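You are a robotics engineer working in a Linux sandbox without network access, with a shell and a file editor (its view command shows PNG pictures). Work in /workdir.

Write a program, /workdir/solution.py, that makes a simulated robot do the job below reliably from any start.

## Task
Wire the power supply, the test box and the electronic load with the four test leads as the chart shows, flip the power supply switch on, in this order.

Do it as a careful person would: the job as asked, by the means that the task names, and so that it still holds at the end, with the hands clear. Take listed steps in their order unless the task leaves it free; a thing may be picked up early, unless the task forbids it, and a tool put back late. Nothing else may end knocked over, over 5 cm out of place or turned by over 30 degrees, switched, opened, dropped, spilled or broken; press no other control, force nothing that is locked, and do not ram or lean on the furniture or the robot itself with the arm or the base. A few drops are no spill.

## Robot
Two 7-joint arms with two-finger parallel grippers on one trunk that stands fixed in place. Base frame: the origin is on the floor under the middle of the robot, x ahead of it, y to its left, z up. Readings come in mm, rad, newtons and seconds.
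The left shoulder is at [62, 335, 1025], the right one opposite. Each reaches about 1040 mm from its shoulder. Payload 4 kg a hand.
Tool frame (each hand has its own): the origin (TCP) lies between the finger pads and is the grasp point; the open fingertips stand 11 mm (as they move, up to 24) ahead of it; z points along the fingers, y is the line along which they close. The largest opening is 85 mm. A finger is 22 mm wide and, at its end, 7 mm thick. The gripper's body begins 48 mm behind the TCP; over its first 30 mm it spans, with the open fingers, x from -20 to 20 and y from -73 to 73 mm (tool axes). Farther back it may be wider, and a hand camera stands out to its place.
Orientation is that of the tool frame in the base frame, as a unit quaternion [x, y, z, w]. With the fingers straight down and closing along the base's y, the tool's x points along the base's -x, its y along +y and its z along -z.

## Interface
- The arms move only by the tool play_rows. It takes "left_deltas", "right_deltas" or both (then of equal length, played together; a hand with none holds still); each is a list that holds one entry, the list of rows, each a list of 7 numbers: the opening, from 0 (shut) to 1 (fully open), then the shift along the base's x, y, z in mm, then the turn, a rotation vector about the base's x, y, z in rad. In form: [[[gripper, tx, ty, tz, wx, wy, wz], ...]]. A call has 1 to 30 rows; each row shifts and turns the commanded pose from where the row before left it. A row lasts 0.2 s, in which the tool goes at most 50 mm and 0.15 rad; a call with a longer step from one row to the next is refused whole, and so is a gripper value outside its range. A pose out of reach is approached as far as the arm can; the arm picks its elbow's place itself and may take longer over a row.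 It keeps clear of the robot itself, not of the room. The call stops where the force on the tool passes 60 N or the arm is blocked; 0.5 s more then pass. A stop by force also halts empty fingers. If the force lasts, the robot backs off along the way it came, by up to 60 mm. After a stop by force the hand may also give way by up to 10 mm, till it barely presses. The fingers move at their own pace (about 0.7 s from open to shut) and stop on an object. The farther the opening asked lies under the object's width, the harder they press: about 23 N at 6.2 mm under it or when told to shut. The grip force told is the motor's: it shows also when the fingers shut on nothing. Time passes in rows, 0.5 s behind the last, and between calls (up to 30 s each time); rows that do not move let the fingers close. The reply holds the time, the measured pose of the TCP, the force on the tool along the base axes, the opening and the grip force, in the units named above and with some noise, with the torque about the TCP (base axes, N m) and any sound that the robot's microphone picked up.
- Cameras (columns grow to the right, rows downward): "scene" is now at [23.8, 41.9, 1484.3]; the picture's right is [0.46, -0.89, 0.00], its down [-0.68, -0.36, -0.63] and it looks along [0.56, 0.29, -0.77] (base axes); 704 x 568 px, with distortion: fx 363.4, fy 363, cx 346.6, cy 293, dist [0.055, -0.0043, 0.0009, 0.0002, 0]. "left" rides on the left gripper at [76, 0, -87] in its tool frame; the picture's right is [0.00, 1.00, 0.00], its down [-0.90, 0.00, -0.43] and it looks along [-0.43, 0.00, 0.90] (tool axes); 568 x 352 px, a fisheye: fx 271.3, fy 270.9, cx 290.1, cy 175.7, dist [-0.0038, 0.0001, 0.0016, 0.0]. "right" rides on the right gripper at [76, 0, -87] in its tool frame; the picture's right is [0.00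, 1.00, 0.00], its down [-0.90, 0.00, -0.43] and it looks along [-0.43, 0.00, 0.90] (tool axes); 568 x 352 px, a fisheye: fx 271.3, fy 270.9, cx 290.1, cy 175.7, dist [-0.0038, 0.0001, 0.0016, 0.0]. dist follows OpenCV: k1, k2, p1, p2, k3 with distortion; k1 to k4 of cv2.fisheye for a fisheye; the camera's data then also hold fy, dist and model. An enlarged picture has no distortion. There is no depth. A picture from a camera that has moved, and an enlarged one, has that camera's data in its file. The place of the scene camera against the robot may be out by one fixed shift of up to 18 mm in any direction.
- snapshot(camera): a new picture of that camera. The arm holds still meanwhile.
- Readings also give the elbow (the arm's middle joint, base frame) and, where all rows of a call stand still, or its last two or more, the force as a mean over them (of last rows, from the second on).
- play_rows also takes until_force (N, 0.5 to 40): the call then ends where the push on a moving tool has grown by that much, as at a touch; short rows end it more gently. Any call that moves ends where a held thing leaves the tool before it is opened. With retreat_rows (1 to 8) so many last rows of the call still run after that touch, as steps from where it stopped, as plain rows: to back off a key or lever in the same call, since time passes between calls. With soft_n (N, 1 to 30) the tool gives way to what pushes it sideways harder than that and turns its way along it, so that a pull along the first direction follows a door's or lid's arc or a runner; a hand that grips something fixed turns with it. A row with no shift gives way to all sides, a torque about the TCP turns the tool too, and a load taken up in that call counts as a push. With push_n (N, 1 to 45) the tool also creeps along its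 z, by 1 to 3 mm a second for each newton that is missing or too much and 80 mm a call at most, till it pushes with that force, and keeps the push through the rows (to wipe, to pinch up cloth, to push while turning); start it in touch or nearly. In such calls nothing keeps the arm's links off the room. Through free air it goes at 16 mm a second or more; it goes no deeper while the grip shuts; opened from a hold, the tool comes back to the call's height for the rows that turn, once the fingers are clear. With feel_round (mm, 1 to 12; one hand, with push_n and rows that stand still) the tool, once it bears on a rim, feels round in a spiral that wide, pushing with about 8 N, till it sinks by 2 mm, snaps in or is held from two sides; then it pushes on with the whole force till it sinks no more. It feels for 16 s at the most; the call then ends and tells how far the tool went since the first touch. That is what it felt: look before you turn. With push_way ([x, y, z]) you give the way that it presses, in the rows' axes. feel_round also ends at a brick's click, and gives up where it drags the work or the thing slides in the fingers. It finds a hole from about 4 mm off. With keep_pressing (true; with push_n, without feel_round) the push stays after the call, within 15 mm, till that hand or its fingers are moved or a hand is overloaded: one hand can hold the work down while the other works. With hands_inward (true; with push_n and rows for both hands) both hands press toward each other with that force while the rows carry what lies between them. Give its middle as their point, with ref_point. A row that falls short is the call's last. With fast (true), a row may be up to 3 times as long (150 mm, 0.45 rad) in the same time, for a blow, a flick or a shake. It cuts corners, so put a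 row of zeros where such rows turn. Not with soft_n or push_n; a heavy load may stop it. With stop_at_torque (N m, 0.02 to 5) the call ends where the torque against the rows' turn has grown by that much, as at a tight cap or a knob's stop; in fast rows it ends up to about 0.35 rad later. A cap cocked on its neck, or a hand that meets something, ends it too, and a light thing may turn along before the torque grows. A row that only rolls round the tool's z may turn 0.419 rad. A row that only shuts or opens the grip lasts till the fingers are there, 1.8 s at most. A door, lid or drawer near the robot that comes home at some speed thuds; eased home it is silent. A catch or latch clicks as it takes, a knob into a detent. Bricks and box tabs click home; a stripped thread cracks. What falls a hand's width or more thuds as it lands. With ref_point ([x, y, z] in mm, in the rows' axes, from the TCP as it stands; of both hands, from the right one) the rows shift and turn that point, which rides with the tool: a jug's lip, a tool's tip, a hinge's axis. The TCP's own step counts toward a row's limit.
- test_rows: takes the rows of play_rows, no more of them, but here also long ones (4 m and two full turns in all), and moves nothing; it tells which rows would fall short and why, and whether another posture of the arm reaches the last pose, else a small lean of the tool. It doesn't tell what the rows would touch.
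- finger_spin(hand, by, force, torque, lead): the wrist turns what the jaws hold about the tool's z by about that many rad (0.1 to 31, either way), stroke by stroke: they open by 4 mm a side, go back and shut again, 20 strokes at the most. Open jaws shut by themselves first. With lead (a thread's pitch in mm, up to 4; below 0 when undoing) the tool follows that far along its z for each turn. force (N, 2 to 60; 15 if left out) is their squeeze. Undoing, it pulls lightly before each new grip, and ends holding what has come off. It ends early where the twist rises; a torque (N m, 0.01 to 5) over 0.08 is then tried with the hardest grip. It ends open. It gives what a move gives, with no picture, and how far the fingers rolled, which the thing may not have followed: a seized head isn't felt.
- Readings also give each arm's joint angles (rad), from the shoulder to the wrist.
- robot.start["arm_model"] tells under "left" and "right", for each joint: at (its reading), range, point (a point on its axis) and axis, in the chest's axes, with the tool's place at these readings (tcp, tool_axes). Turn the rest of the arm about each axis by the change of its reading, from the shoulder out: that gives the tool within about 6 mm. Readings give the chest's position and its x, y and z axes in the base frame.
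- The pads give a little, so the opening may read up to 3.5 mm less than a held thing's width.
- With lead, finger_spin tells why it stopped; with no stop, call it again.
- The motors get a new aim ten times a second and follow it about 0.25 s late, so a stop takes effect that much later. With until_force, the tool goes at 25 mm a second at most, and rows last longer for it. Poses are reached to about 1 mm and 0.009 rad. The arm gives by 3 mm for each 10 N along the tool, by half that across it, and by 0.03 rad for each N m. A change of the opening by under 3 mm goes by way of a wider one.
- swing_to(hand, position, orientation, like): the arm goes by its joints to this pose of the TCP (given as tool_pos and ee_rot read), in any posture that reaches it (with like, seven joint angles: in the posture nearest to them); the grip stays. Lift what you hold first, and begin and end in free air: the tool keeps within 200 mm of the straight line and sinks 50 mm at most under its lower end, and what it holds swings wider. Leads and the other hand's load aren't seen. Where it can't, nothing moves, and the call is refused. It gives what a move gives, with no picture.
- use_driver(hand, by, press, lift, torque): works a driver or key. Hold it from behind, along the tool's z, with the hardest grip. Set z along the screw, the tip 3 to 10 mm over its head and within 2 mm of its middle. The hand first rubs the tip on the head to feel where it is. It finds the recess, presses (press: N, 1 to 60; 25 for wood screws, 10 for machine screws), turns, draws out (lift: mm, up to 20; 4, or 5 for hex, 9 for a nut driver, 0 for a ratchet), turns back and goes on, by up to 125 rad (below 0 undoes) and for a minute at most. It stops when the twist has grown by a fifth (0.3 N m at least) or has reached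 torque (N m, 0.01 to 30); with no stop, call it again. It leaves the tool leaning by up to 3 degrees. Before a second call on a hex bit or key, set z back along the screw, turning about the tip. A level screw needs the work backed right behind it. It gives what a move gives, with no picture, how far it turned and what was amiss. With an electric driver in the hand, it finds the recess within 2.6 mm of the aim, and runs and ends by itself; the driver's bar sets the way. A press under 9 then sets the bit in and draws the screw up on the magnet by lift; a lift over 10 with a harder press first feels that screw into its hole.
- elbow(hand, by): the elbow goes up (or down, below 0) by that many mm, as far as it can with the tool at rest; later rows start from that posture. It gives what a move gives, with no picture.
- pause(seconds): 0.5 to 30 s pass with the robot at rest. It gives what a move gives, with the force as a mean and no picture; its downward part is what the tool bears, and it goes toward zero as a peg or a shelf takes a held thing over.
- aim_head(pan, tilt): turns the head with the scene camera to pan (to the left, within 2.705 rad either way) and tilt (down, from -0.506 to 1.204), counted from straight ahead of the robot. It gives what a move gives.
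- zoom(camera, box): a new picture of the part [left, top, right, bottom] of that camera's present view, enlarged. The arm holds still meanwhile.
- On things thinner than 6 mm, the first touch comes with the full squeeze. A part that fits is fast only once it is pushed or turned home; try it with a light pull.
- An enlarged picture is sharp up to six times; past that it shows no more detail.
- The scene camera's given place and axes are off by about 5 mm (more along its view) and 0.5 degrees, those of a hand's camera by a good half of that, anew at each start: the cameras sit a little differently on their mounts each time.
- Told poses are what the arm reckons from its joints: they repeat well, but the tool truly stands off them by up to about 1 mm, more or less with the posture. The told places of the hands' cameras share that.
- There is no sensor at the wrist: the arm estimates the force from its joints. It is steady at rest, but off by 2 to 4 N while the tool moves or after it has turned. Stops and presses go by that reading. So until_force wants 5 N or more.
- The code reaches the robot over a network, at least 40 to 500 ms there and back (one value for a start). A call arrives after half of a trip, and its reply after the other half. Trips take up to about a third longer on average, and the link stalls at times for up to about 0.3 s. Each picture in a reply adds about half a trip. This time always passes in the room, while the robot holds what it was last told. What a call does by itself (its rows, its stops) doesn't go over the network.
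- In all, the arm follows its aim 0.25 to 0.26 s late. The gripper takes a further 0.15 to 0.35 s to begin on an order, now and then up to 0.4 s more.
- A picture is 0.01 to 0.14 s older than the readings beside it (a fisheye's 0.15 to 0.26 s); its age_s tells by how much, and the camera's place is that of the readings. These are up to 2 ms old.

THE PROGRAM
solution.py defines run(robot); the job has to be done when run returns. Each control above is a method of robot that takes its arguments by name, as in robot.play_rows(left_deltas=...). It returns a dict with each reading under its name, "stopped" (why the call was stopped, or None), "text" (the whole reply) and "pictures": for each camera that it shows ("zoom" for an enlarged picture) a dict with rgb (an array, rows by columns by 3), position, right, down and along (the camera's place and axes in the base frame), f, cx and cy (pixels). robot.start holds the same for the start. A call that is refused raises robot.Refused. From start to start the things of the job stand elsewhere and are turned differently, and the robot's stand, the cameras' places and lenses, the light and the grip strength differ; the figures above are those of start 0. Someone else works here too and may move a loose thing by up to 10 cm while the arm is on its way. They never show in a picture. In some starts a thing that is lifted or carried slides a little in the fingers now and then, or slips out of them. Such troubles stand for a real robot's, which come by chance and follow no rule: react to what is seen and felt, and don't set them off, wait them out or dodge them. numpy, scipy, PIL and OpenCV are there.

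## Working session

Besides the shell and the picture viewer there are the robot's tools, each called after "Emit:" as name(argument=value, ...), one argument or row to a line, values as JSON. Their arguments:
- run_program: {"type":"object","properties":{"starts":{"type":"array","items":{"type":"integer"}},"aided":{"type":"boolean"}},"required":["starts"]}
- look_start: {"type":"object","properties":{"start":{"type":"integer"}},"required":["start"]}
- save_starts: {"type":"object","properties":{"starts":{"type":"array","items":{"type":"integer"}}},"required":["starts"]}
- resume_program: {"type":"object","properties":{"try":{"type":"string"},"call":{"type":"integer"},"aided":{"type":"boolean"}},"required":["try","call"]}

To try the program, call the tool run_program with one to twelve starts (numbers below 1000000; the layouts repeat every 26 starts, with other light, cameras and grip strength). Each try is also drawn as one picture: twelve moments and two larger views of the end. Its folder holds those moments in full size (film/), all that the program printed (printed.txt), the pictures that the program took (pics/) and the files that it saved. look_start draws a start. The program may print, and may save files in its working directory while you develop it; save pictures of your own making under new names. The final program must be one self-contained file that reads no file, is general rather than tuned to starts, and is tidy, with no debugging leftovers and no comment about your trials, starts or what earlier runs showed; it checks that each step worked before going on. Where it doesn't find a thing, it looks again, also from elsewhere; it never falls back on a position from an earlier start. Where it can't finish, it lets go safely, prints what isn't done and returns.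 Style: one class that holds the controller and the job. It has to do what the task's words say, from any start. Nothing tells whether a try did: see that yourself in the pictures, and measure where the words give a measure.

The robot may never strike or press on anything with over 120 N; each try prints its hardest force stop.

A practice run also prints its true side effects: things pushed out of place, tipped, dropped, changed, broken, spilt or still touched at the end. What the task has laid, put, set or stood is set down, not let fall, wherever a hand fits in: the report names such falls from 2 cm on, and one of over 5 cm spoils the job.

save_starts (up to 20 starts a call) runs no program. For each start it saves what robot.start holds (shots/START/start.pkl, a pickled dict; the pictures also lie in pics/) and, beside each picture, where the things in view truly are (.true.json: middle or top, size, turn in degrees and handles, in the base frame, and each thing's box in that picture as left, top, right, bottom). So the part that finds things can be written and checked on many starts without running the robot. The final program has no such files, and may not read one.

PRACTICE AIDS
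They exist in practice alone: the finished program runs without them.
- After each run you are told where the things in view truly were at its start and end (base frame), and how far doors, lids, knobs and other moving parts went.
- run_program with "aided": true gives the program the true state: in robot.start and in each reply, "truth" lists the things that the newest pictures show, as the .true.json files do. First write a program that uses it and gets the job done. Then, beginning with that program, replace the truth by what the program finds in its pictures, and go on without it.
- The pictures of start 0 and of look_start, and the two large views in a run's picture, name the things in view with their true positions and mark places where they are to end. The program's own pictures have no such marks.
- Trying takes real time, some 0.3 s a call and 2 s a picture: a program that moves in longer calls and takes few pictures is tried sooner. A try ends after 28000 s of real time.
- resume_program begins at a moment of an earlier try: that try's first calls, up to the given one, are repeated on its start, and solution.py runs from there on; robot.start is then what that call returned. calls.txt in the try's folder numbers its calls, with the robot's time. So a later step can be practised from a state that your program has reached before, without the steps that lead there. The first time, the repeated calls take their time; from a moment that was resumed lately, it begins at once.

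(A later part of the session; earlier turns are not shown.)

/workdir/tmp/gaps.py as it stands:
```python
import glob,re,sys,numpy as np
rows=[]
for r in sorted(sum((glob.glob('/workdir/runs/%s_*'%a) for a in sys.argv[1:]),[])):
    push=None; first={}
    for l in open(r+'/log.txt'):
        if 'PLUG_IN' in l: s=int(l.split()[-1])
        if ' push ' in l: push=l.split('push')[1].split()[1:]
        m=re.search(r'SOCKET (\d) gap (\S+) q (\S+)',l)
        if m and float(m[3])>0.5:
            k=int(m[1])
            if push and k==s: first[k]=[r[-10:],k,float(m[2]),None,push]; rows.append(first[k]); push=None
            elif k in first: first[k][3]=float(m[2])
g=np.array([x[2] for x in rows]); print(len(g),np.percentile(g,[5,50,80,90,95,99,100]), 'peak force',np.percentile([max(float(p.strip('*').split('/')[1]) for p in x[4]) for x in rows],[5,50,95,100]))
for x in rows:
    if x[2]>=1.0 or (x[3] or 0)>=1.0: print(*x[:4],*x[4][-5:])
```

```bash
cd /workdir && wc -l src/*.py && sed -n 1,330p solution.py
```

```text
  175 src/dev.py
  304 src/p0_head.py
  249 src/p1_plug.py
  678 src/p2_job.py
 1406 total
"""Wire the power supply, the test box and the electronic load as the chart shows, then switch the supply on.

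Lengths are in mm and angles in rad, in the robot's base frame. A plug's pose is the middle of its barrel's
front face and the way its pin points. A panel's pose is its leftmost socket and the heading into the panel.
"""
import contextlib
import functools
import itertools
from types import SimpleNamespace

import cv2
import numpy as np
from scipy.optimize import least_squares
from scipy.spatial.transform import Rotation

UP = np.array([0.0, 0.0, 1.0])
SIDE = {"left": 1, "right": -1}

# The ten sockets from left to right, as on the chart: instrument, place along its panel, red or not, label.
SOCKETS = [("supply", 0, True, "+"), ("supply", 40, False, "-"),
           ("box", 0, True, "IN+"), ("box", 34, False, "IN-"), ("box", 68, True, "A+"),
           ("box", 102, False, "A-"), ("box", 136, True, "B+"), ("box", 170, False, "B-"),
           ("load", 0, False, "-"), ("load", 40, True, "+")]
HOUSINGS = {"supply": (-54, 82, 104), "box": (-23, 193, 122), "load": (-42, 94, 104)}  # from, to, height
SOCKET_HEIGHT, SOCKET_RADIUS = 42.0, 8.5
LEANS = {1: 0.24, 2: -0.24, 7: 0.24, 9: 0.24}  # socket: the lean that keeps the hand off a knob or a neighbour
ROCKER = -34.0           # the rocker's pivot along the supply's panel
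PIN, BARREL, BOOT, PLUG_RADIUS = 16.0, 28.0, 10.0, 6.4
CABLE, CABLE_LENGTH = 4.0, 328.0

TILT = np.radians(20)    # the fingers slant forward so that the hand stays off the panels
HOLD = np.array([23.0, 0.0, -20.2])  # from the TCP to a held plug's front: ahead, to the left, up
FINGER_CORNER = np.array([-11.0, 0.0, 24.0])  # the shut fingertips' leading corner, in the tool's axes
FINGER_DROP = 26.5       # from the TCP down to the slanted fingers' lowest corner
FULL_OPENING, NARROW_OPENING, CABLE_OPENING = 85.0, 22.0, 14.0
FINGER_EDGE = 0.1        # a hand camera sees the gripper beyond this slope below its middle
FREE_WRIST = [-1.2, 0.5, -1.4, 2.0, -2.4, -0.85, -0.6]  # joint angles that leave the last joint room to turn
GIVE = 0.55              # of the arm, in mm for each newton along a plug
RELIEF = 0.2             # how far the hand yields sideways while it pushes, in mm for each newton
SAFE_PUSH = {"supply": 17.0, "box": 14.5, "load": 17.0}  # newtons that leave an instrument in its place
WORK_MARGIN, WORK_DEPTH = 100.0, 290.0  # plugs are looked for up to so far beside and in front of the instruments
STANDOFF = PIN + 24      # from a panel to a held plug's front, for aiming
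CARRY_OUT = 85.0         # the same while the plug is carried along the panels


class Failed(Exception):
    """A step did not work."""


def unit(v):
    return v / np.linalg.norm(v, axis=-1, keepdims=True)


def wrap(angle):
    return (angle + np.pi) % (2 * np.pi) - np.pi


def level_axes(yaw):
    """Columns: ahead, to the left and up, for a heading."""
    return Rotation.from_euler("z", yaw).as_matrix()


def tool_axes(yaw, tilt, lean=0.0):
    """Fingers down and slanted toward the heading, the camera behind them, the wrist leaned to the left."""
    return Rotation.from_euler("ZXY", [yaw, -lean, -tilt]).as_matrix() @ np.diag([-1.0, 1.0, -1.0])


def panel_point(panel, along, out=0.0, up=0.0):
    """The point so far to the right of a panel's first socket, in front of it and above it."""
    return panel.origin + level_axes(panel.yaw) @ np.array([-out, -along, up])


def make_view(picture):
    u, _, vt = np.linalg.svd(np.array([picture[k] for k in ("right", "down", "along")], float).T)
    return SimpleNamespace(rgb=np.asarray(picture["rgb"], np.float32), place=np.array(picture["position"], float),
                           axes=u @ vt, focal=np.array([picture["f"], picture.get("fy", picture["f"])]),
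                           centre=np.array([picture["cx"], picture["cy"]]), model=picture.get("model"),
                           dist=np.array(picture.get("dist", []), float))


def placed(view, origin, axes):
    """A view whose camera's pose is given in a frame with that origin and these axes."""
    return SimpleNamespace(**{**vars(view), "place": origin + axes @ view.place, "axes": axes @ view.axes})


def remounted(view, error):
    """A view with its camera shifted and turned, in its own axes, by the error of its mount."""
    return SimpleNamespace(**{**vars(view), "place": view.place + view.axes @ error[:3],
                              "axes": view.axes @ Rotation.from_rotvec(error[3:]).as_matrix()})


def scale_at(view, point):
    """Pixels for each mm, at a point in a view."""
    offset = point - view.place
    return view.focal[0] / (np.linalg.norm(offset) if view.model == "fisheye" else offset @ view.axes[:, 2])


def project(view, points):
    """Pixels of points in a view."""
    q = (np.asarray(points, float) - view.place) @ view.axes
    if view.model == "fisheye":
        radius = np.linalg.norm(q[..., :2], axis=-1, keepdims=True) + 1e-9
        t = np.arctan2(radius, q[..., 2:])
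        flat = q[..., :2] / radius * t * (1 + sum(k * t ** (2 * i + 2) for i, k in enumerate(view.dist)))
    else:
        flat = q[..., :2] / np.maximum(q[..., 2:], 1e-3)
    return flat * view.focal + view.centre


def rays(view, pixels):
    """Unit directions through pixels of a view."""
    flat = (np.asarray(pixels, float) - view.centre) / view.focal
    if view.model == "fisheye":
        flat = cv2.fisheye.undistortPoints(flat.reshape(-1, 1, 2), np.eye(3), view.dist).reshape(flat.shape)
    return unit(np.concatenate([flat, np.ones_like(flat[..., :1])], -1) @ view.axes.T)


def on_plane(view, pixels, point, normal):
    d = rays(view, pixels)
    return view.place + d * (((point - view.place) @ normal) / (d @ normal))[..., None]


def pick(image, pixels):
    """Values of an image at an array of pixels; nan outside it."""
    pixels = np.asarray(pixels, np.float32)
    grid = pixels.reshape(-1, pixels.shape[-2], 2)
    values = cv2.remap(image, grid, None, cv2.INTER_LINEAR, borderValue=(np.nan,) * 4)
    return values.reshape(pixels.shape[:-1] + image.shape[2:])


def disc(diameter):
    return cv2.getStructuringElement(cv2.MORPH_ELLIPSE, (int(diameter) | 1,) * 2)


def find_dots(view, size):
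    """Round red or black marks on a light ground, about size pixels across; also the view's ink (1 = ground)."""
    image = cv2.GaussianBlur(view.rgb, (0, 0), 0.6)
    ground = cv2.morphologyEx(image, cv2.MORPH_CLOSE, np.ones((int(1.7 * size) | 1,) * 2, np.uint8))
    ink = (image + 1) / (ground + 1)
    dots = []
    for level in (0.55, 0.45, 0.65):
        mask = (ink.min(2) < level).astype(np.uint8)
        _, labels, stats, _ = cv2.connectedComponentsWithStats(1 - mask, connectivity=4)
        mask[stats[labels, cv2.CC_STAT_AREA] < 0.2 * size ** 2] = 1
        mask = cv2.morphologyEx(mask, cv2.MORPH_OPEN, disc(0.3 * size))
        for outline in cv2.findContours(mask, cv2.RETR_LIST, cv2.CHAIN_APPROX_NONE)[0]:
            if len(outline) < 14:
                continue
            centre, (short, long), turn = cv2.fitEllipse(outline)
            fill = cv2.contourArea(outline) / (np.pi * short * long / 4 + 1e-6)
            if not (0.4 * size < long < 1.6 * size and short > 0.35 * long and fill > 0.9):
                continue
            if any(np.linalg.norm(d.pixel - centre) < long / 2 for d in dots):
                continue
            a = np.linspace(0, 2 * np.pi, 16, endpoint=False)
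            rim = np.c_[(short + 1) * np.cos(a), (long + 1) * np.sin(a)] / 2 @ level_axes(np.radians(turn))[:2, :2].T
            inner, face, outer = (np.median(pick(ink, centre + k * rim), 0) for k in (0.08, 0.65, 1.4))
            if face[1] < 0.55 and outer.min() > 0.7:
                dots.append(SimpleNamespace(pixel=np.array(centre), size=long, red=face[0] > 1.8 * face[1] + 0.05,
                                            hollow=inner[0] < 0.75 * face[0]))
    return dots, ink


def find_rows(view, dots):
    """All runs of six evenly spaced dots on a line that go red, black, red, black, red, black."""
    if len(dots) < 6:
        return []
    q = rays(view, [d.pixel for d in dots]) @ view.axes
    flat = q[:, :2] / q[:, 2:] * view.focal
    red = np.array([d.red for d in dots])
    rows = []
    for first, second in itertools.product(np.flatnonzero(red), np.flatnonzero(~red)):
        row = [first, second]
        if not 1.1 < np.linalg.norm(dots[first].pixel - dots[second].pixel) / dots[first].size < 3.2:
            continue
        while len(row) < 6:
            step = flat[row[-1]] - flat[row[-2]]
            off = (flat - flat[row[-1]] - step) @ np.array([step, [-step[1], step[0]]]).T / (step @ step)
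            miss = np.hypot(off[:, 0] / 0.3, off[:, 1] / 0.1) + (red == red[row[-1]])
            if miss.min() >= 1:
                break
            row.append(miss.argmin())
        if len(row) == 6:
            rows.append([dots[i] for i in row])
    return rows


def find_panels(view, size):
    """The poses of those instruments whose sockets a view shows; the test box has to be among them."""
    dots, _ = find_dots(view, size)
    rows = [r for r in find_rows(view, dots) if sum(d.hollow for d in r[::2]) >= 2]
    if len(rows) != 1:
        return {}
    pixels = np.array([d.pixel for d in rows[0]])
    places = [s[1] for s in SOCKETS if s[0] == "box"]
    ends = on_plane(view, pixels[[0, -1]], view.place - UP, UP) - view.place
    ends *= places[-1] / np.linalg.norm(ends[1] - ends[0])

    def pose(x):
        return SimpleNamespace(origin=x[:3], yaw=x[3])

    fit = least_squares(lambda x: (project(view, [panel_point(pose(x), a) for a in places]) - pixels).ravel(),
                        [*(view.place + ends[0]), np.arctan2(*(ends[1] - ends[0])[1::-1]) + np.pi / 2])
    if np.abs(fit.fun).max() > 0.15 * size:
        return {}
    panels = {"box": pose(fit.x)}
    spots = on_plane(view, [d.pixel for d in dots], fit.x[:3], UP)
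    for i, j in itertools.permutations(range(len(dots)), 2):
        step = spots[j] - spots[i]
        yaw = np.arctan2(step[1], step[0]) + np.pi / 2
        deep, left, _ = (spots[i] - fit.x[:3]) @ level_axes(fit.x[3])
        if abs(np.linalg.norm(step) - 40) > 4 or abs(wrap(yaw - fit.x[3])) > 0.5 or abs(deep) > 100:
            continue
        if 70 < left < 300 and dots[i].red and dots[i].hollow and not dots[j].red:
            panels["supply"] = pose(np.r_[spots[i], yaw])
        if 200 < -left < 430 and dots[j].red and dots[j].hollow and not dots[i].red:
            panels["load"] = pose(np.r_[spots[i], yaw])
    return panels


def read_chart(view, size):
    """The wiring that the chart in a view shows, as colour -> its two sockets; None if it is not readable."""
    dots, ink = find_dots(view, size)
    inks = {"red": (0.9, 0.2, 0.2), "yellow": (0.95, 0.8, 0.2), "blue": (0.2, 0.4, 0.9), "black": (0.2, 0.2, 0.2),
            None: (0.95, 0.95, 0.95)}
    for row in find_rows(view, dots):
        step = (row[-1].pixel - row[0].pixel) / 5
        frame = np.array([step, [-step[1], step[0]]])
        spots = [(d.pixel - row[0].pixel) @ frame.T / (step @ step) for d in dots]
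        line = sorted((i for i, s in enumerate(spots) if abs(s[1]) < 0.2 and -5 < s[0] < 10), key=lambda i: spots[i][0])
        if [dots[i].red for i in line] != [s[2] for s in SOCKETS]:
            continue
        wiring = {}
        for socket, i in enumerate(line):
            paths = np.linspace(0.5, 1.3, 15)[:, None] * np.c_[np.linspace(-0.4, 0.4, 33), np.ones(33)][:, None]
            seen = np.nan_to_num(np.median(pick(ink, dots[i].pixel + paths @ frame), 1), nan=1.0)
            darkest = seen[seen.min(1).argmin()]
            colour = min(inks, key=lambda c: np.linalg.norm(darkest - inks[c]))
            if colour:
                wiring.setdefault(colour, []).append(socket)
        if len(wiring) == 4 and all(len(ends) == 2 for ends in wiring.values()):
            return wiring
    return None


def socket_pixel(view, middle, yaw, share):
    """The exact pixel of a socket near middle, from its disc's rim; None unless that share of the rim is seen."""
    a = np.linspace(0, 2 * np.pi, 60, endpoint=False)
    spokes, radii = np.c_[np.cos(a), np.sin(a)], np.arange(5.0, 11.6, 0.1)
    across = np.array([-level_axes(yaw)[:, 1], UP])
    for _ in range(3):
        pale = pick(view.rgb, project(view, middle + (spokes[:, None] * radii[:, None]) @ across))[..., 1:].min(-1)
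        dark, light = pale[:, :12].mean(1), np.max(pale[:, 30:], 1)
        rise = pale > ((dark + light) / 2)[:, None]
        good = (light > 1.6 * dark) & (light > 0.6 * np.nanmax([0, *light])) & ~rise[:, 0]
        if good.mean() < 0.6 * share:
            return None
        rim = spokes[good] * radii[rise[good].argmax(1)][:, None]
        fit = least_squares(lambda x: np.r_[np.linalg.norm(rim - x[:2], axis=1) - x[2], x[2] - SOCKET_RADIUS],
                            [0, 0, SOCKET_RADIUS], loss="cauchy", f_scale=0.2)
        middle = middle + fit.x[:2] @ across
    if (np.abs(fit.fun) < 0.4).sum() < share * len(a) or abs(fit.x[2] - SOCKET_RADIUS) > 1:
        return None
    return project(view, middle)


def socket_point(panels, socket, out=0.0, up=0.0):
    return panel_point(panels[SOCKETS[socket][0]], SOCKETS[socket][1], out, up)


def sight_sockets(view, panels):
    """Socket -> its exact pixel, for those sockets that a view shows near their expected places."""
    middle = on_plane(view, np.array(view.rgb.shape[1::-1]) / 2, panels["box"].origin, UP)
    size = 2 * SOCKET_RADIUS * scale_at(view, middle)
    dots, pixels = find_dots(view, size)[0], {}
    for socket, (instrument, _, red, _) in enumerate(SOCKETS):
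        expected = socket_point(panels, socket)
        for dot in dots:
            if dot.red == red and np.linalg.norm(dot.pixel - project(view, expected)) < 0.9 * size:
                near = on_plane(view, dot.pixel, expected, view.axes[:, 2])
                pixel = socket_pixel(view, near, panels[instrument].yaw, 0.6)
                if pixel is not None:
                    pixels[socket] = pixel
    return pixels


def calibrate(sightings, panels, height, height_doubt):
    """The panels' poses and the mount's error that fit (view, socket, pixel) sightings best, and the misfit."""
    names = list(panels)

    def poses(x):
        return {name: SimpleNamespace(origin=panels[name].origin * [1, 1, 0] + [*(x[7:9] + p[:2]), x[6]],
                                      yaw=panels[name].yaw + p[2]) for name, p in zip(names, x[9:].reshape(-1, 3))}

    def misfits(x):
        points = [socket_point(poses(x), socket) for _, socket, _ in sightings]
        return np.ravel([(project(remounted(view, x[:6]), point) - pixel) / scale_at(view, point)
                         for (view, _, pixel), point in zip(sightings, points)])

    guess = np.r_[np.zeros(6), height, np.zeros(2 + 3 * len(names))]
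    doubt = np.r_[[4] * 3, [0.008] * 3, height_doubt, [30] * 2, [5, 5, 0.015] * len(names)]
    x = least_squares(lambda x: np.r_[misfits(x) / 0.3, (x - guess) / doubt], guess, loss="soft_l1", x_scale=doubt).x
    return poses(x), x[:6], np.sqrt(np.mean(misfits(x) ** 2))


def map_table(view, centre, yaw, half, panels, seated):
    """A view of the table as a map of 1 mm a pixel: rows run ahead, columns to the left; with the leads' masks."""
    ahead, left = np.mgrid[-half:half + 1, -half:half + 1]
    points = centre + np.dstack([ahead, left, 0 * ahead]) @ level_axes(yaw).T
    pixels = project(view, points)
    image = pick(cv2.GaussianBlur(view.rgb, (0, 0), 0.35 * scale_at(view, centre)), pixels)
    usable = np.isfinite(image[..., 0]) & (pixels[..., 1] < view.centre[1] + FINGER_EDGE * view.focal[1])
    for name, panel in panels.items():
        first, last, _ = HOUSINGS[name]
        deep, left, _ = np.moveaxis((points - panel.origin) @ level_axes(panel.yaw), -1, 0)
        usable &= (deep < -3) | (-left < first - 25) | (-left > last + 25)
        usable &= (name != "supply" or -left > first - WORK_MARGIN) & (name != "load" or -left < last + WORK_MARGIN)
        usable &= deep > -WORK_DEPTH
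    boots = {}
    for socket in seated:
        ends = project(view, [socket_point(panels, socket, out) for out in (0, BARREL, BARREL + BOOT)])
        front, back, boots[socket] = on_plane(view, ends, centre, UP)
        for spot in np.linspace(front, back, 6):
            usable &= np.linalg.norm(points - spot, axis=-1) > 11
    return SimpleNamespace(corner=points[0, 0], yaw=yaw, eye=view.place, usable=usable, boots=boots,
                           heading=panels["box"].yaw, masks=colour_masks(image, usable))


def to_map(ground, points):
    """Columns and rows of points on a map."""
```

```bash
cd /workdir && sed -n 640,1080p solution.py
```

```text
    def cost(order):
        return sum(risk(socket, order[:number]) * (1 - 0.1 * number) for number, socket in enumerate(order))

    return [(loose[socket], socket) for socket in min(itertools.permutations(loose), key=cost)]


class WiringJob:
    """Controls the robot and does the job, with one hand at a time."""

    def __init__(self, robot):
        self.robot = robot
        self.now = robot.start
        self.hand = "left"
        self.openings = {hand: self.now[hand + "_grip_width"] for hand in SIDE}
        self.cameras = {name: make_view(picture) for name, picture in robot.start["pictures"].items()}
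        for hand in SIDE:
            position, axes = self.pose(hand)
            self.cameras[hand] = placed(self.cameras[hand], -position @ axes, axes.T)  # kept in the tool's frame
        self.mounts = {name: np.zeros(6) for name in self.cameras}
        self.surveys, self.surveyed = {}, set()
        self.panels, self.wiring = {}, {}
        self.heading = self.now["head pan, tilt"][0]
        self.seated = set()
        self.last_seen = {}
        self.snapped = self.in_doubt = False
        self.put_back = None

    # Readings and motion

    def pose(self, hand=None):
        hand = hand or self.hand
        return np.array(self.now[hand + "_tool_pos"]), Rotation.from_quat(self.now[hand + "_ee_rot"]).as_matrix()

    def force(self):
        return np.array(self.now[self.hand + "_force"])

    def width(self):
        return self.now[self.hand + "_grip_width"]

    def play(self, rows, **options):
        self.now = self.robot.play_rows(**{self.hand + "_deltas": [rows]}, **options)
        sounds = "".join(line for line in self.now["text"].splitlines() if line.startswith("heard"))
        self.snapped |= "snap" in sounds
        self.in_doubt |= "pop" in sounds

    def step(self, shift, turn=np.zeros(3), pace=40.0, **options):
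        """Shifts and turns the hand's aim evenly; tells whether the move ran to its end."""
        count = int(np.ceil(max(np.linalg.norm(shift) / pace, np.linalg.norm(turn) / 0.12, 1e-3)))
        grip = min(self.openings[self.hand] / FULL_OPENING, 1.0)
        rows = [[grip, *(np.r_[shift, turn] / count).tolist()]] * count + [[grip] + [0.0] * 6]
        for first in range(0, len(rows), 30):
            self.play(rows[first:first + 30], **options)
            if self.now["stopped"]:
                return False
        return True

    def reach(self, position, axes=None, **options):
        here, turned = self.pose()
        turn = np.zeros(3) if axes is None else Rotation.from_matrix(axes @ turned.T).as_rotvec()
        return self.step(position - here, turn, **options)

    def move(self, position, axes=None, roughly=False, **options):
        """Takes the hand to a pose through free air or, if roughly will do, as near to it as the arm gets."""
        for _ in range(2):
            if not self.reach(position, axes, **options):
                raise Failed(f"the {self.hand} arm was stopped: {self.now['stopped']}")
            here, turned = self.pose()
            askew = 0 if axes is None else Rotation.from_matrix(axes @ turned.T).magnitude()
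            if roughly or np.linalg.norm(here - position) < 3 and askew < 0.03:
                return
        raise Failed(f"the {self.hand} hand cannot get to {np.round(position)}")

    def grip(self, opening):
        """Opens or shuts the fingers and waits for them."""
        self.openings[self.hand] = opening
        self.play([[opening / FULL_OPENING] + [0.0] * 6] * 5)

    def rise(self, height):
        """Lifts the hand straight up to at least that height over the sockets."""
        lack = self.panels["box"].origin[2] + height - self.pose()[0][2]
        if lack > 2:
            self.step(lack * UP, pace=30)

    def shoulder(self, hand):
        return np.array(self.now["chest position"]) + self.robot.start["arm_model"][hand]["point"][1]

    def park(self):
        """Takes the hand up and aside, out of the other hand's way and the head's view."""
        if self.panels:
            self.rise(130)
        place = self.shoulder(self.hand) + level_axes(self.heading + SIDE[self.hand] * 0.26) @ [340, 0, 10]
        self.reach(place, tool_axes(self.heading, TILT) if self.hand in self.surveys else None, pace=45)

    def free_wrist(self):
        """Keeps the wrist bent the way in which the hand can turn a quarter turn to either side."""
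        orientation = Rotation.from_matrix(tool_axes(self.heading, TILT)).as_quat().tolist()
        for ahead in range(0, 160, 20):
            if self.now[self.hand + "_joint angles"][5] < 0:
                return
            self.park()
            place = self.pose()[0] + level_axes(self.heading) @ [ahead, 0, 0]
            with contextlib.suppress(self.robot.Refused):
                self.now = self.robot.swing_to(hand=self.hand, position=place.tolist(), orientation=orientation,
                                               like=FREE_WRIST)

    # Pictures

    def zoom(self, camera, pixel, half):
        """An enlarged view of so many pixels around a pixel."""
        size = np.array(self.cameras[camera].rgb.shape[1::-1])
        half = np.minimum(half, size.min() / 2)
        pixel = np.clip(pixel, half, size - half)
        reply = self.robot.zoom(camera=camera, box=[int(v) for v in np.r_[pixel - half, pixel + half]])
        return make_view(reply["pictures"]["zoom"])

    def look(self, point, half, raw=False):
        """The hand camera's enlarged view of so many mm around a point, once the arm has come to rest."""
        self.now = self.robot.pause(seconds=0.5)
        camera = remounted(placed(self.cameras[self.hand], *self.pose()), self.mounts[self.hand])
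        view = self.zoom(self.hand, project(camera, point), half * scale_at(camera, point))
        return view if raw else remounted(view, self.mounts[self.hand])

    def face(self, point, distance, yaw, tilt, slope=-0.16):
        """Takes the hand's camera to that distance from a point, with the point clear of the fingers."""
        axes, camera = tool_axes(yaw, tilt), self.cameras[self.hand]
        self.free_wrist()
        self.rise(70)
        sight = camera.axes @ unit(np.array([0, slope, 1]))
        self.move(point - axes @ (camera.place + distance * sight), axes, roughly=True)

    # Finding the instruments and reading the chart

    def find_bench(self):
        """Finds the instruments and reads the chart with the head's camera."""
        pan, tilt = self.now["head pan, tilt"]
        for turn, nod in ((0, 0), (0, -0.25), (0.4, 0), (-0.4, 0), (0.9, -0.1), (-0.9, -0.1)):
            if turn or nod:
                self.now = self.robot.aim_head(pan=pan + turn, tilt=tilt + nod)
            scene = make_view(self.robot.snapshot(camera="scene")["pictures"]["scene"])
            if not self.panels:
                self.find_instruments(scene)
            if self.panels and not self.wiring:
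                self.find_wiring(scene)
            if self.wiring:
                self.heading = self.panels["box"].yaw
                return
        raise Failed("the chart cannot be read" if self.panels else "the instruments are not to be seen")

    def find_instruments(self, scene):
        half = 0.42 * scene.focal[0]
        for offset in ((0, 0), (-1, 0), (1, 0), (0, -1), (0, 1)):
            view = self.zoom("scene", scene.centre + half * np.array(offset), half)
            panels = find_panels(view, 2 * SOCKET_RADIUS * view.focal[0] / 950)
            if panels:
                middle = panel_point(panels["box"], 85)
                view = self.zoom("scene", project(scene, middle), 260 * scale_at(scene, middle))
                panels = {**panels, **find_panels(view, 2 * SOCKET_RADIUS * scale_at(view, middle))}
            if len(panels) == len(HOUSINGS):
                self.panels = panels
                return

    def find_wiring(self, scene):
        middle = panel_point(self.panels["box"], 85, out=-200, up=210)
        for half in (240, 320):
            view = self.zoom("scene", project(scene, middle), half * scale_at(scene, middle))
            for diameter in (17, 13, 22):
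                self.wiring = read_chart(view, diameter * scale_at(view, middle)) or {}
                if self.wiring:
                    return

    def find_box(self):
        """Corrects the head's rough measure of the instruments with the hand's camera."""
        middle = panel_point(self.panels["box"], 85)
        for distance, tilt in ((290, TILT), (250, 1.5 * TILT), (330, 1.5 * TILT)):
            self.face(middle, distance, self.heading, tilt)
            view = self.look(middle, 150)
            found = find_panels(view, 2 * SOCKET_RADIUS * scale_at(view, middle))
            if found:
                offset = found["box"].origin - self.panels["box"].origin
                self.panels = {name: SimpleNamespace(origin=panel.origin + offset, yaw=panel.yaw)
                               for name, panel in self.panels.items()}
                return
        raise Failed("the hand's camera does not find the test box")

    def feel_height(self, instrument):
        """The height of the sockets, from a light touch on an instrument's lid."""
        panel, lid = self.panels[instrument], HOUSINGS[instrument][2] - SOCKET_HEIGHT
        self.openings[self.hand] = NARROW_OPENING
        self.rise(lid + FINGER_DROP + 30)
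        self.move(panel_point(panel, 20, out=-25, up=lid + FINGER_DROP + 30), tool_axes(panel.yaw, TILT))
        self.step(-16 * UP, pace=10)
        if self.step(-28 * UP, pace=2, until_force=6):
            raise Failed(f"the lid of the {instrument} is not where it was seen")
        height = self.pose()[0][2] - FINGER_DROP - lid
        self.step(30 * UP)
        return height

    def survey(self, instrument):
        """Calibrates the hand's camera on the sockets of an instrument and the test box, and measures these."""
        if not self.surveys:
            self.find_box()
        near = [socket_point(self.panels, s) for s, socket in enumerate(SOCKETS) if socket[0] == instrument]
        middle = (np.mean(near, 0) + panel_point(self.panels["box"], 85)) / 2
        sightings = []
        for number, (yaw, tilt) in enumerate(np.radians([(0, 8), (35, 22), (0, 33), (-35, 22), (-15, 15), (15, 28)])):
            self.face(middle, 245, self.heading + yaw, tilt)
            view = self.look(middle, 135, raw=True)
            pixels = sight_sockets(remounted(view, self.mounts[self.hand]), self.panels)
            sightings += [(view, socket, pixel) for socket, pixel in pixels.items()]
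            counts = [sum(SOCKETS[s][0] == name for _, s, _ in sightings) for name in (instrument, "box")]
            if number >= 3 and min(counts) >= 4:
                break
        if min(counts) >= 2:
            self.panels = calibrate(sightings, self.panels, middle[2], 30)[0]
            panels, mount, misfit = calibrate(sightings, self.panels, self.feel_height(instrument), 0.1)
            if misfit < 0.8:
                self.panels = self.surveys[self.hand] = panels
                self.mounts[self.hand] = mount
                self.surveyed.add((self.hand, instrument))
                return
        raise Failed(f"the sockets of the {instrument} and the test box cannot be measured")

    def take_over(self, instrument):
        """Makes the hand that is nearest to an instrument the working one."""
        hand = min(SIDE, key=lambda h: np.linalg.norm(self.shoulder(h) - self.panels[instrument].origin))
        if hand != self.hand:
            self.park()
            self.hand = hand
        self.panels = self.surveys.get(hand, self.panels)

    # Finding and picking up plugs

    def on_table(self, point):
        """The point's place at the height of a lying plug's axis."""
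        return np.r_[point[:2], self.panels["box"].origin[2] - SOCKET_HEIGHT + PLUG_RADIUS]

    def fits(self, place, yaw, tilt, margin=0.0):
        """Whether the hand can be turned to a heading, and finds room at a place."""
        points = place + hand_points(NARROW_OPENING) @ tool_axes(yaw, tilt).T
        return abs(wrap(yaw - self.heading)) < 1.75 and clear_of(self.panels, self.seated, points, margin)

    def see_plugs(self, centre, yaw, half, colours):
        """The loose plugs of these colours that the hand's camera sees on the table around centre."""
        ground = map_table(self.look(centre, 1.05 * half), centre, yaw, half, self.panels, self.seated)
        plugs = [plug for colour in colours for plug in lying_plugs(ground, colour, self.wiring[colour])]
        for plug in plugs:
            plug.awkward = not self.fits(plug.front - level_axes(plug.yaw) @ HOLD, plug.yaw, TILT)
            plug.free = not plug.awkward and sum(plug.clutter.values()) < 5
        return plugs

    def find_loose_plugs(self, sockets):
        """Looks down on the table, from several places if need be, for the plugs that these sockets lack."""
        wanted = list(sockets.values())
        home = np.mean([socket_point(self.panels, s, out=130) for s in sockets], 0)
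        known = [p.front - 14 * p.way for colour in set(wanted) for p in self.last_seen.get(colour, [])]
        places = [np.mean(known, 0)] if known else []
        places += [home + level_axes(self.heading) @ [ahead, left, 0] for ahead, left in
                   ((0, 0), (0, -170), (0, 170), (-130, 0), (-130, -170), (-130, 170))]
        plugs = []
        for place in places:
            centre = self.on_table(place)
            self.face(centre, 360, self.heading, 0.0, slope=-0.26)
            for plug in self.see_plugs(centre, self.heading, 165, set(wanted)):
                if all(np.linalg.norm(plug.front - 14 * plug.way - p.front + 14 * p.way) > 10 for p in plugs):
                    plugs.append(plug)
            plugs.sort(key=lambda plug: -plug.score)
            best = {colour: [p for p in plugs if p.colour == colour][:wanted.count(colour)] for colour in wanted}
            self.last_seen.update(best)
            if sum(map(len, best.values())) == len(wanted):
                break
        return [plug for colour in set(wanted) for plug in self.last_seen.get(colour, [])]

    def pick_up(self, plug):
        """Grips a lying plug by its barrel, after a close look at it, and lifts it; tells whether that worked."""
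        self.openings[self.hand] = NARROW_OPENING
        above = plug.front - level_axes(plug.yaw) @ HOLD + 85 * UP
        try:
            self.move(above + 30 * UP, tool_axes(plug.yaw, TILT))
            self.move(above)
            seen = self.see_plugs(plug.front - 14 * plug.way, plug.yaw, 50, [plug.colour])
            seen = [p for p in seen if np.linalg.norm(p.front - plug.front) < 10 and p.free]
            if not seen:
                raise Failed(f"the {plug.colour} plug does not lie free where it was seen")
            place, axes = seen[0].front - level_axes(seen[0].yaw) @ HOLD, tool_axes(seen[0].yaw, TILT)
            self.move(place + 60 * UP, axes)
            if self.reach(place + 18 * UP, pace=5, until_force=8):
                self.reach(place, pace=4, until_force=8)
            if self.pose()[0][2] > place[2] + 3:
                raise Failed(f"something lies in the way of the {plug.colour} plug")
            self.put_back = place, axes
            self.grip(0.0)
            if abs(self.width() - 2 * PLUG_RADIUS) > 1.2:
                raise Failed(f"the fingers did not get the {plug.colour} plug alone")
            self.move(place + (SOCKET_HEIGHT + 5) * UP, pace=15)
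            return True
        except Failed as failure:
            print(f"Looking again: {failure}.")
            self.let_go()
            return False

    def cable_grip(self, plug, behind):
        """The place on a plug's cable, about so far behind it, and the heading at which the fingers find room."""
        middle, grips = self.heading + 0.15 * np.sign(wrap(plug.yaw - self.heading)), []
        for number in range(5, len(plug.cable) - 3):
            spot, along = plug.cable[number], plug.cable[number - 3] - plug.cable[number + 3]
            yaw = middle + wrap(2 * (np.arctan2(along[1], along[0]) - middle)) / 2
            room = room_at(plug, spot + patch(-12, 12, 3, CABLE_OPENING / 2 + 7) @ level_axes(yaw)[:, :2].T).min()
            if self.fits(spot + (FINGER_CORNER[2] - PLUG_RADIUS) * UP, yaw, 0.0, 3):
                grips.append((min(room, 4) - 0.025 * abs(4 * number - behind), spot, yaw))
        if not grips:
            raise Failed(f"the cable of the {plug.colour} plug cannot be reached")
        return max(grips, key=lambda grip: grip[0])[1:]

    def free_place(self, plug, spot, yaw, least):
        """The shift, of at least so many mm, and the turn of a grip on a plug's cable that lay the plug free."""
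        shifts = np.array([[x, y, 0.0] for x, y in itertools.product(range(-120, 121, 8), repeat=2)])
        shifts = shifts[np.linalg.norm(shifts, axis=1) > least]
        passing = room_at(plug, spot + np.linspace(0, 1, 20)[:, None] * shifts[:, None]).min(1)
        effort = np.linalg.norm(shifts, axis=1) / 60 + np.maximum(12 - passing, 0) / 4
        lead = plug.front - spot
        limp = max(np.linalg.norm(lead) / 75 - 1, 0)  # a long stretch of cable passes on a pull, but no push or turn
        effort += limp * 4 * (1 + unit(shifts) @ unit(lead))
        for socket in self.seated & set(self.wiring[plug.colour]):
            span = np.linalg.norm(spot + shifts - socket_point(self.panels, socket), axis=1)
            effort += np.maximum(span + np.linalg.norm(lead) - 0.9 * CABLE_LENGTH, 0) / 10
        body = np.linspace(plug.front + PIN * plug.way, plug.front - (BARREL + BOOT) * plug.way, 8) - spot
        options = []
        for turn in np.linspace(-1.7, 1.7, 18) - wrap(yaw - self.heading):
            room = room_at(plug, spot + shifts[:, None] + body @ level_axes(turn).T).min(1)
            askew = wrap(plug.yaw - self.heading) + turn
            costs = effort + np.maximum(34 - room, 0) / 5 + (0.4 + 4 * limp) * abs(turn) + askew ** 2
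            options += [(cost, shift, turn) for cost, shift in zip(costs, shifts)]
        options.sort(key=lambda option: option[0])
        for _, shift, turn in options[:1000]:
            front = spot + shift + level_axes(turn) @ lead
            if self.fits(front - level_axes(plug.yaw + turn) @ HOLD, plug.yaw + turn, TILT, 12):
                return shift, turn
        return options[0][1:]

    def draw_out(self, plug, behind, least):
        """Takes a plug that cannot be picked up where it lies to a free place, by its cable."""
        spot, yaw = self.cable_grip(plug, behind)
        shift, turn = self.free_place(plug, spot, yaw, least)
        place = spot + (FINGER_CORNER[2] - PLUG_RADIUS + 0.3) * UP
        self.openings[self.hand] = CABLE_OPENING
        self.move(place + 110 * UP, tool_axes(yaw, 0.0))
        self.move(place + 60 * UP)
        if self.reach(place + 12 * UP, pace=5, until_force=8):
            self.reach(place, pace=3, until_force=6)
            self.grip(0.0)
            self.step(7 * UP)
            self.step(shift, turn * UP, pace=3, until_force=6)
            self.step(-6 * UP, pace=3, until_force=6)
        self.release(CABLE_OPENING)

    def release(self, opening=NARROW_OPENING - 1):
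        """Opens the fingers a little and draws them off what they held."""
        self.put_back = None
        self.grip(opening)
        self.step(-50 * self.pose()[1][:, 2], pace=15)

    def let_go(self):
        """Sets down whatever the fingers hold where it was taken from, and takes the hand off."""
        if self.put_back and self.width() > 2:
            place, axes = self.put_back
            position = self.pose()[0]
            if position[2] > place[2] + 10:
                ahead = level_axes(self.heading)[:, 0]
                self.step(ahead * min(0.0, (place - position) @ ahead), pace=5, until_force=15)
                self.reach(place + (SOCKET_HEIGHT + 5) * UP, axes, pace=25)
                self.reach(place + UP, pace=5, until_force=6)
        self.release()

    # Plugging in

    def approach(self, socket):
        """The heading into a socket and the hand's lean there."""
        return self.panels[SOCKETS[socket][0]].yaw, LEANS.get(socket, 0.0)

    def place_plug(self, held, front, socket, **options):
        """Brings a plug, held at that pose in the tool's axes, to a place, level and pointing into a socket."""
        yaw, lean = self.approach(socket)
        _, left, up = tool_axes(0, TILT, lean) @ held.way
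        fix = Rotation.from_euler("zy", [-left, min(up, 0.12)]).as_matrix()
        axes = level_axes(yaw) @ fix @ tool_axes(0, TILT, lean)
        self.move(front - axes @ held.front, axes, **options)
        if abs(self.width() - 2 * PLUG_RADIUS) > 1.5:
            raise Failed("the plug slipped out of the fingers")

    def see_held_plug(self):
        """A view of the held plug, and its pose in the tool's axes as seen there."""
        position, axes = self.pose()
        front = position + axes @ WELL_HELD.front
        view = self.look(front, 34)
        front, way, quality = fit_plug(view, front, axes @ tool_axes(0, TILT).T)
        return view, SimpleNamespace(front=(front - position) @ axes, way=way @ axes, quality=quality)

    def track(self, view, socket, share):
        """Shifts an instrument's place to where a view shows the rim of its socket; returns the socket's pixel."""
        panel, expected = self.panels[SOCKETS[socket][0]], socket_point(self.panels, socket)
        pixel = socket_pixel(view, expected, panel.yaw, share)
        if pixel is not None:
            panel.origin = panel.origin + on_plane(view, pixel, expected, UP) - expected
        return pixel

    def plug_in(self, socket):
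        """Carries the held plug to a socket, finds the hole, pushes the plug home and lets go of it."""
        yaw = self.approach(socket)[0]
        ahead, left, _ = level_axes(yaw).T
        target, plane = socket_point(self.panels, socket), UP
        position, axes = self.pose()
        offset = position + axes @ WELL_HELD.front - target
        if abs(offset @ left) > 12:
            self.move(position - ahead * max(0.0, offset @ ahead + CARRY_OUT), pace=25)
            self.place_plug(WELL_HELD, target - CARRY_OUT * ahead + 12 * UP, socket, pace=25)
        for sideways, upward in ((0, 0), (0, 0), (0, 1.5), (0, -1.5), (1.5, 0), (-1.5, 0)):
            self.place_plug(WELL_HELD, target - STANDOFF * ahead, socket, pace=15)
            view, held = self.see_held_plug()
            slip, pitch = (tool_axes(0, TILT) @ held.front - HOLD)[0], (tool_axes(0, TILT) @ held.way)[2]
            if held.quality < 0.6 or not -6 < slip < 12 or not -0.33 < pitch < 0.2:
                raise Failed("the plug sits badly in the fingers")
            pixel = socket_pixel(view, target, yaw, 0.25)
            if pixel is not None:
                target = on_plane(view, pixel, target, plane)
            self.place_plug(held, target - (PIN + 4) * ahead + sideways * left + upward * UP, socket, pace=10)
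            self.snapped = False
            self.step(ahead * 19, pace=2, until_force=7)
            gap = self.gap(target, held.front, ahead)
            if gap > PIN - 5:
                target, plane = target - (gap - PIN) * ahead, ahead
            elif self.push_home(socket, target):
                return self.release()
            self.step(ahead * (self.gap(target, held.front, ahead) - PIN - 12), pace=8)
        raise Failed("the plug does not find its socket")

    def gap(self, target, point, ahead):
        """How far a point that rides with the tool is in front of a target."""
        position, axes = self.pose()
        return (target - position - axes @ point) @ ahead
```

```bash
cd /workdir && sed -n 1156,1231p solution.py; python3 tmp/gaps.py 022 024 026 027
```

```text
        raise Failed(f"the {plug.colour} plug cannot be picked up")

    def wire(self, instrument):
        """Makes the leads join an instrument to the test box; tells whether they were found to do so already."""
        sockets = {socket: colour for colour, ends in self.wiring.items() for socket in ends
                   if any(SOCKETS[end][0] == instrument for end in ends)}
        self.take_over(instrument)
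        failures = 0
        for attempt in range(20):
            try:
                if (self.hand, instrument) not in self.surveyed:
                    self.survey(instrument)
                if self.in_doubt or self.seated >= set(sockets):
                    for socket in sorted(sockets):
                        self.confirm(socket)
                    self.in_doubt = False
                if self.seated >= set(sockets):
                    return attempt == 0
                self.plug_next({socket: colour for socket, colour in sockets.items() if socket not in self.seated})
            except Failed as failure:
                failures += 1
                if failures > 6:
                    raise
                print(f"Trying again: {failure}.")
                self.let_go()
                self.in_doubt = True
        raise Failed(f"the leads of the {instrument} do not stay in")

    # Switching on

    def display_lit(self):
        """Whether the supply's display shows digits that outshine the panel above them."""
        panel = self.panels["supply"]
        self.face(panel_point(panel, 0, up=30), 200, panel.yaw, 1.3 * TILT)
        view = self.look(panel_point(panel, 0, up=40), 45)
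        digits, ground = (pick(view.rgb, project(view, [[panel_point(panel, along, up=up) for along in range(-28, 29)]
                                                        for up in ups]))[..., 1] for ups in (range(37, 47), (57, 58)))
        return np.percentile(digits, 90) > 0.8 * np.median(ground)

    def switch_on(self):
        """Presses the "I" half of the supply's rocker with the shut fingers till the display lights up."""
        self.take_over("supply")
        panel = self.panels["supply"]
        ahead, axes = level_axes(panel.yaw)[:, 0], tool_axes(panel.yaw, 1.3 * TILT)
        self.openings[self.hand] = 0.0
        for travel, most in ((24, 8), (25.5, 11), (27, 14)):
            self.rise(130)
            start = panel_point(panel, ROCKER + 7, out=25) - axes @ FINGER_CORNER
            self.move(start - 90 * axes[:, 2], axes)
            self.move(start, pace=15)
            self.step(travel * ahead, pace=2, until_force=most)
            self.reach(start, pace=12)
            if self.display_lit():
                return
        raise Failed("the supply does not come on")

    def run(self):
        """Wires both sides, goes over them till one is found whole after the other, and switches on."""
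        try:
            for self.hand in SIDE:
                self.park()
            self.find_bench()
            if not any(self.wire(instrument) for instrument in ("supply", "load") * 3):
                raise Failed("the leads do not stay in")
            self.switch_on()
        except Exception as failure:
            empty = [f"{name} {label}" for socket, (name, _, _, label) in enumerate(SOCKETS)
                     if socket not in self.seated and any(socket in ends for ends in self.wiring.values())]
            print(f"Not done: {failure}. The supply is not switched on.",
                  f"Sockets without their plug: {', '.join(empty) or 'none'}." if self.wiring else "Nothing is wired.")
            self.let_go()
        self.park()


def run(robot):
    WiringJob(robot).run()
292 [-0.4   -0.2   -0.     0.2    0.69   1.018  1.6  ] peak force [ 9. 11. 13. 17.]
2_start137 8 -0.2 1.0 6.2/9 3.5/9 2.6/9* 1.3/10* 1.3/0*
2_start137 7 0.8 1.0 6.0/7 5.8/11 4.9/13 2.1/11* 2.2/-2*
2_start139 1 -0.0 4.0 6.0/8 5.4/9 1.4/7* 1.2/8* 1.2/-1*
2_start139 1 -0.2 1.6 6.4/8 6.2/11 5.1/13 1.4/11* 1.4/-1*
2_start151 8 1.0 1.0 6.4/8 5.5/11 5.0/13 1.8/10* 1.8/-4*
2_start154 1 1.4 0.8 5.1/4 4.8/7 4.5/9 1.7/8* 1.6/-1*
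2_start156 7 -0.8 1.0 5.3/9 4.9/10 2.1/9 0.7/10* 0.7/1*
4_start159 7 -0.0 1.8 5.2/8 3.0/7 1.2/6* 0.8/7* 0.8/-1*
4_start160 8 0.2 1.6 4.3/10 3.8/11 0.6/10* -0.4/12* -0.3/1*
4_start165 8 1.0 1.0 6.1/6 5.9/9 3.6/10 2.1/10* 1.8/-0*
4_start167 0 1.0 0.8 5.4/7 5.1/10 4.5/12 1.5/9* 1.6/1*
4_start167 7 1.6 0.8 7.6/5 7.0/8 5.7/13 3.0/11* 3.1/-1*
start79006 8 1.2 1.6 5.3/8 4.6/9 4.1/12 1.2/9* 1.3/-1*
start79951 2 0.6 1.0 5.0/6 4.8/9 4.2/11 1.2/10* 1.2/-2*
start81879 2 1.0 1.2 5.8/8 4.9/11 2.8/11 1.3/11* 1.2/1*
start81879 8 0.8 1.4 5.6/10 5.1/11 1.1/8* 1.0/10* 1.0/-0*
start87660 9 0.6 1.0 6.0/6 5.7/9 3.6/10 1.7/9* 1.7/0*
start87660 8 0.2 1.2 4.7/8 2.1/7 0.2/8* 0.1/11* 0.1/-2*
start82842 8 1.0 0.8 4.7/10 4.0/12 3.7/15 0.9/11* 0.6/1*
```

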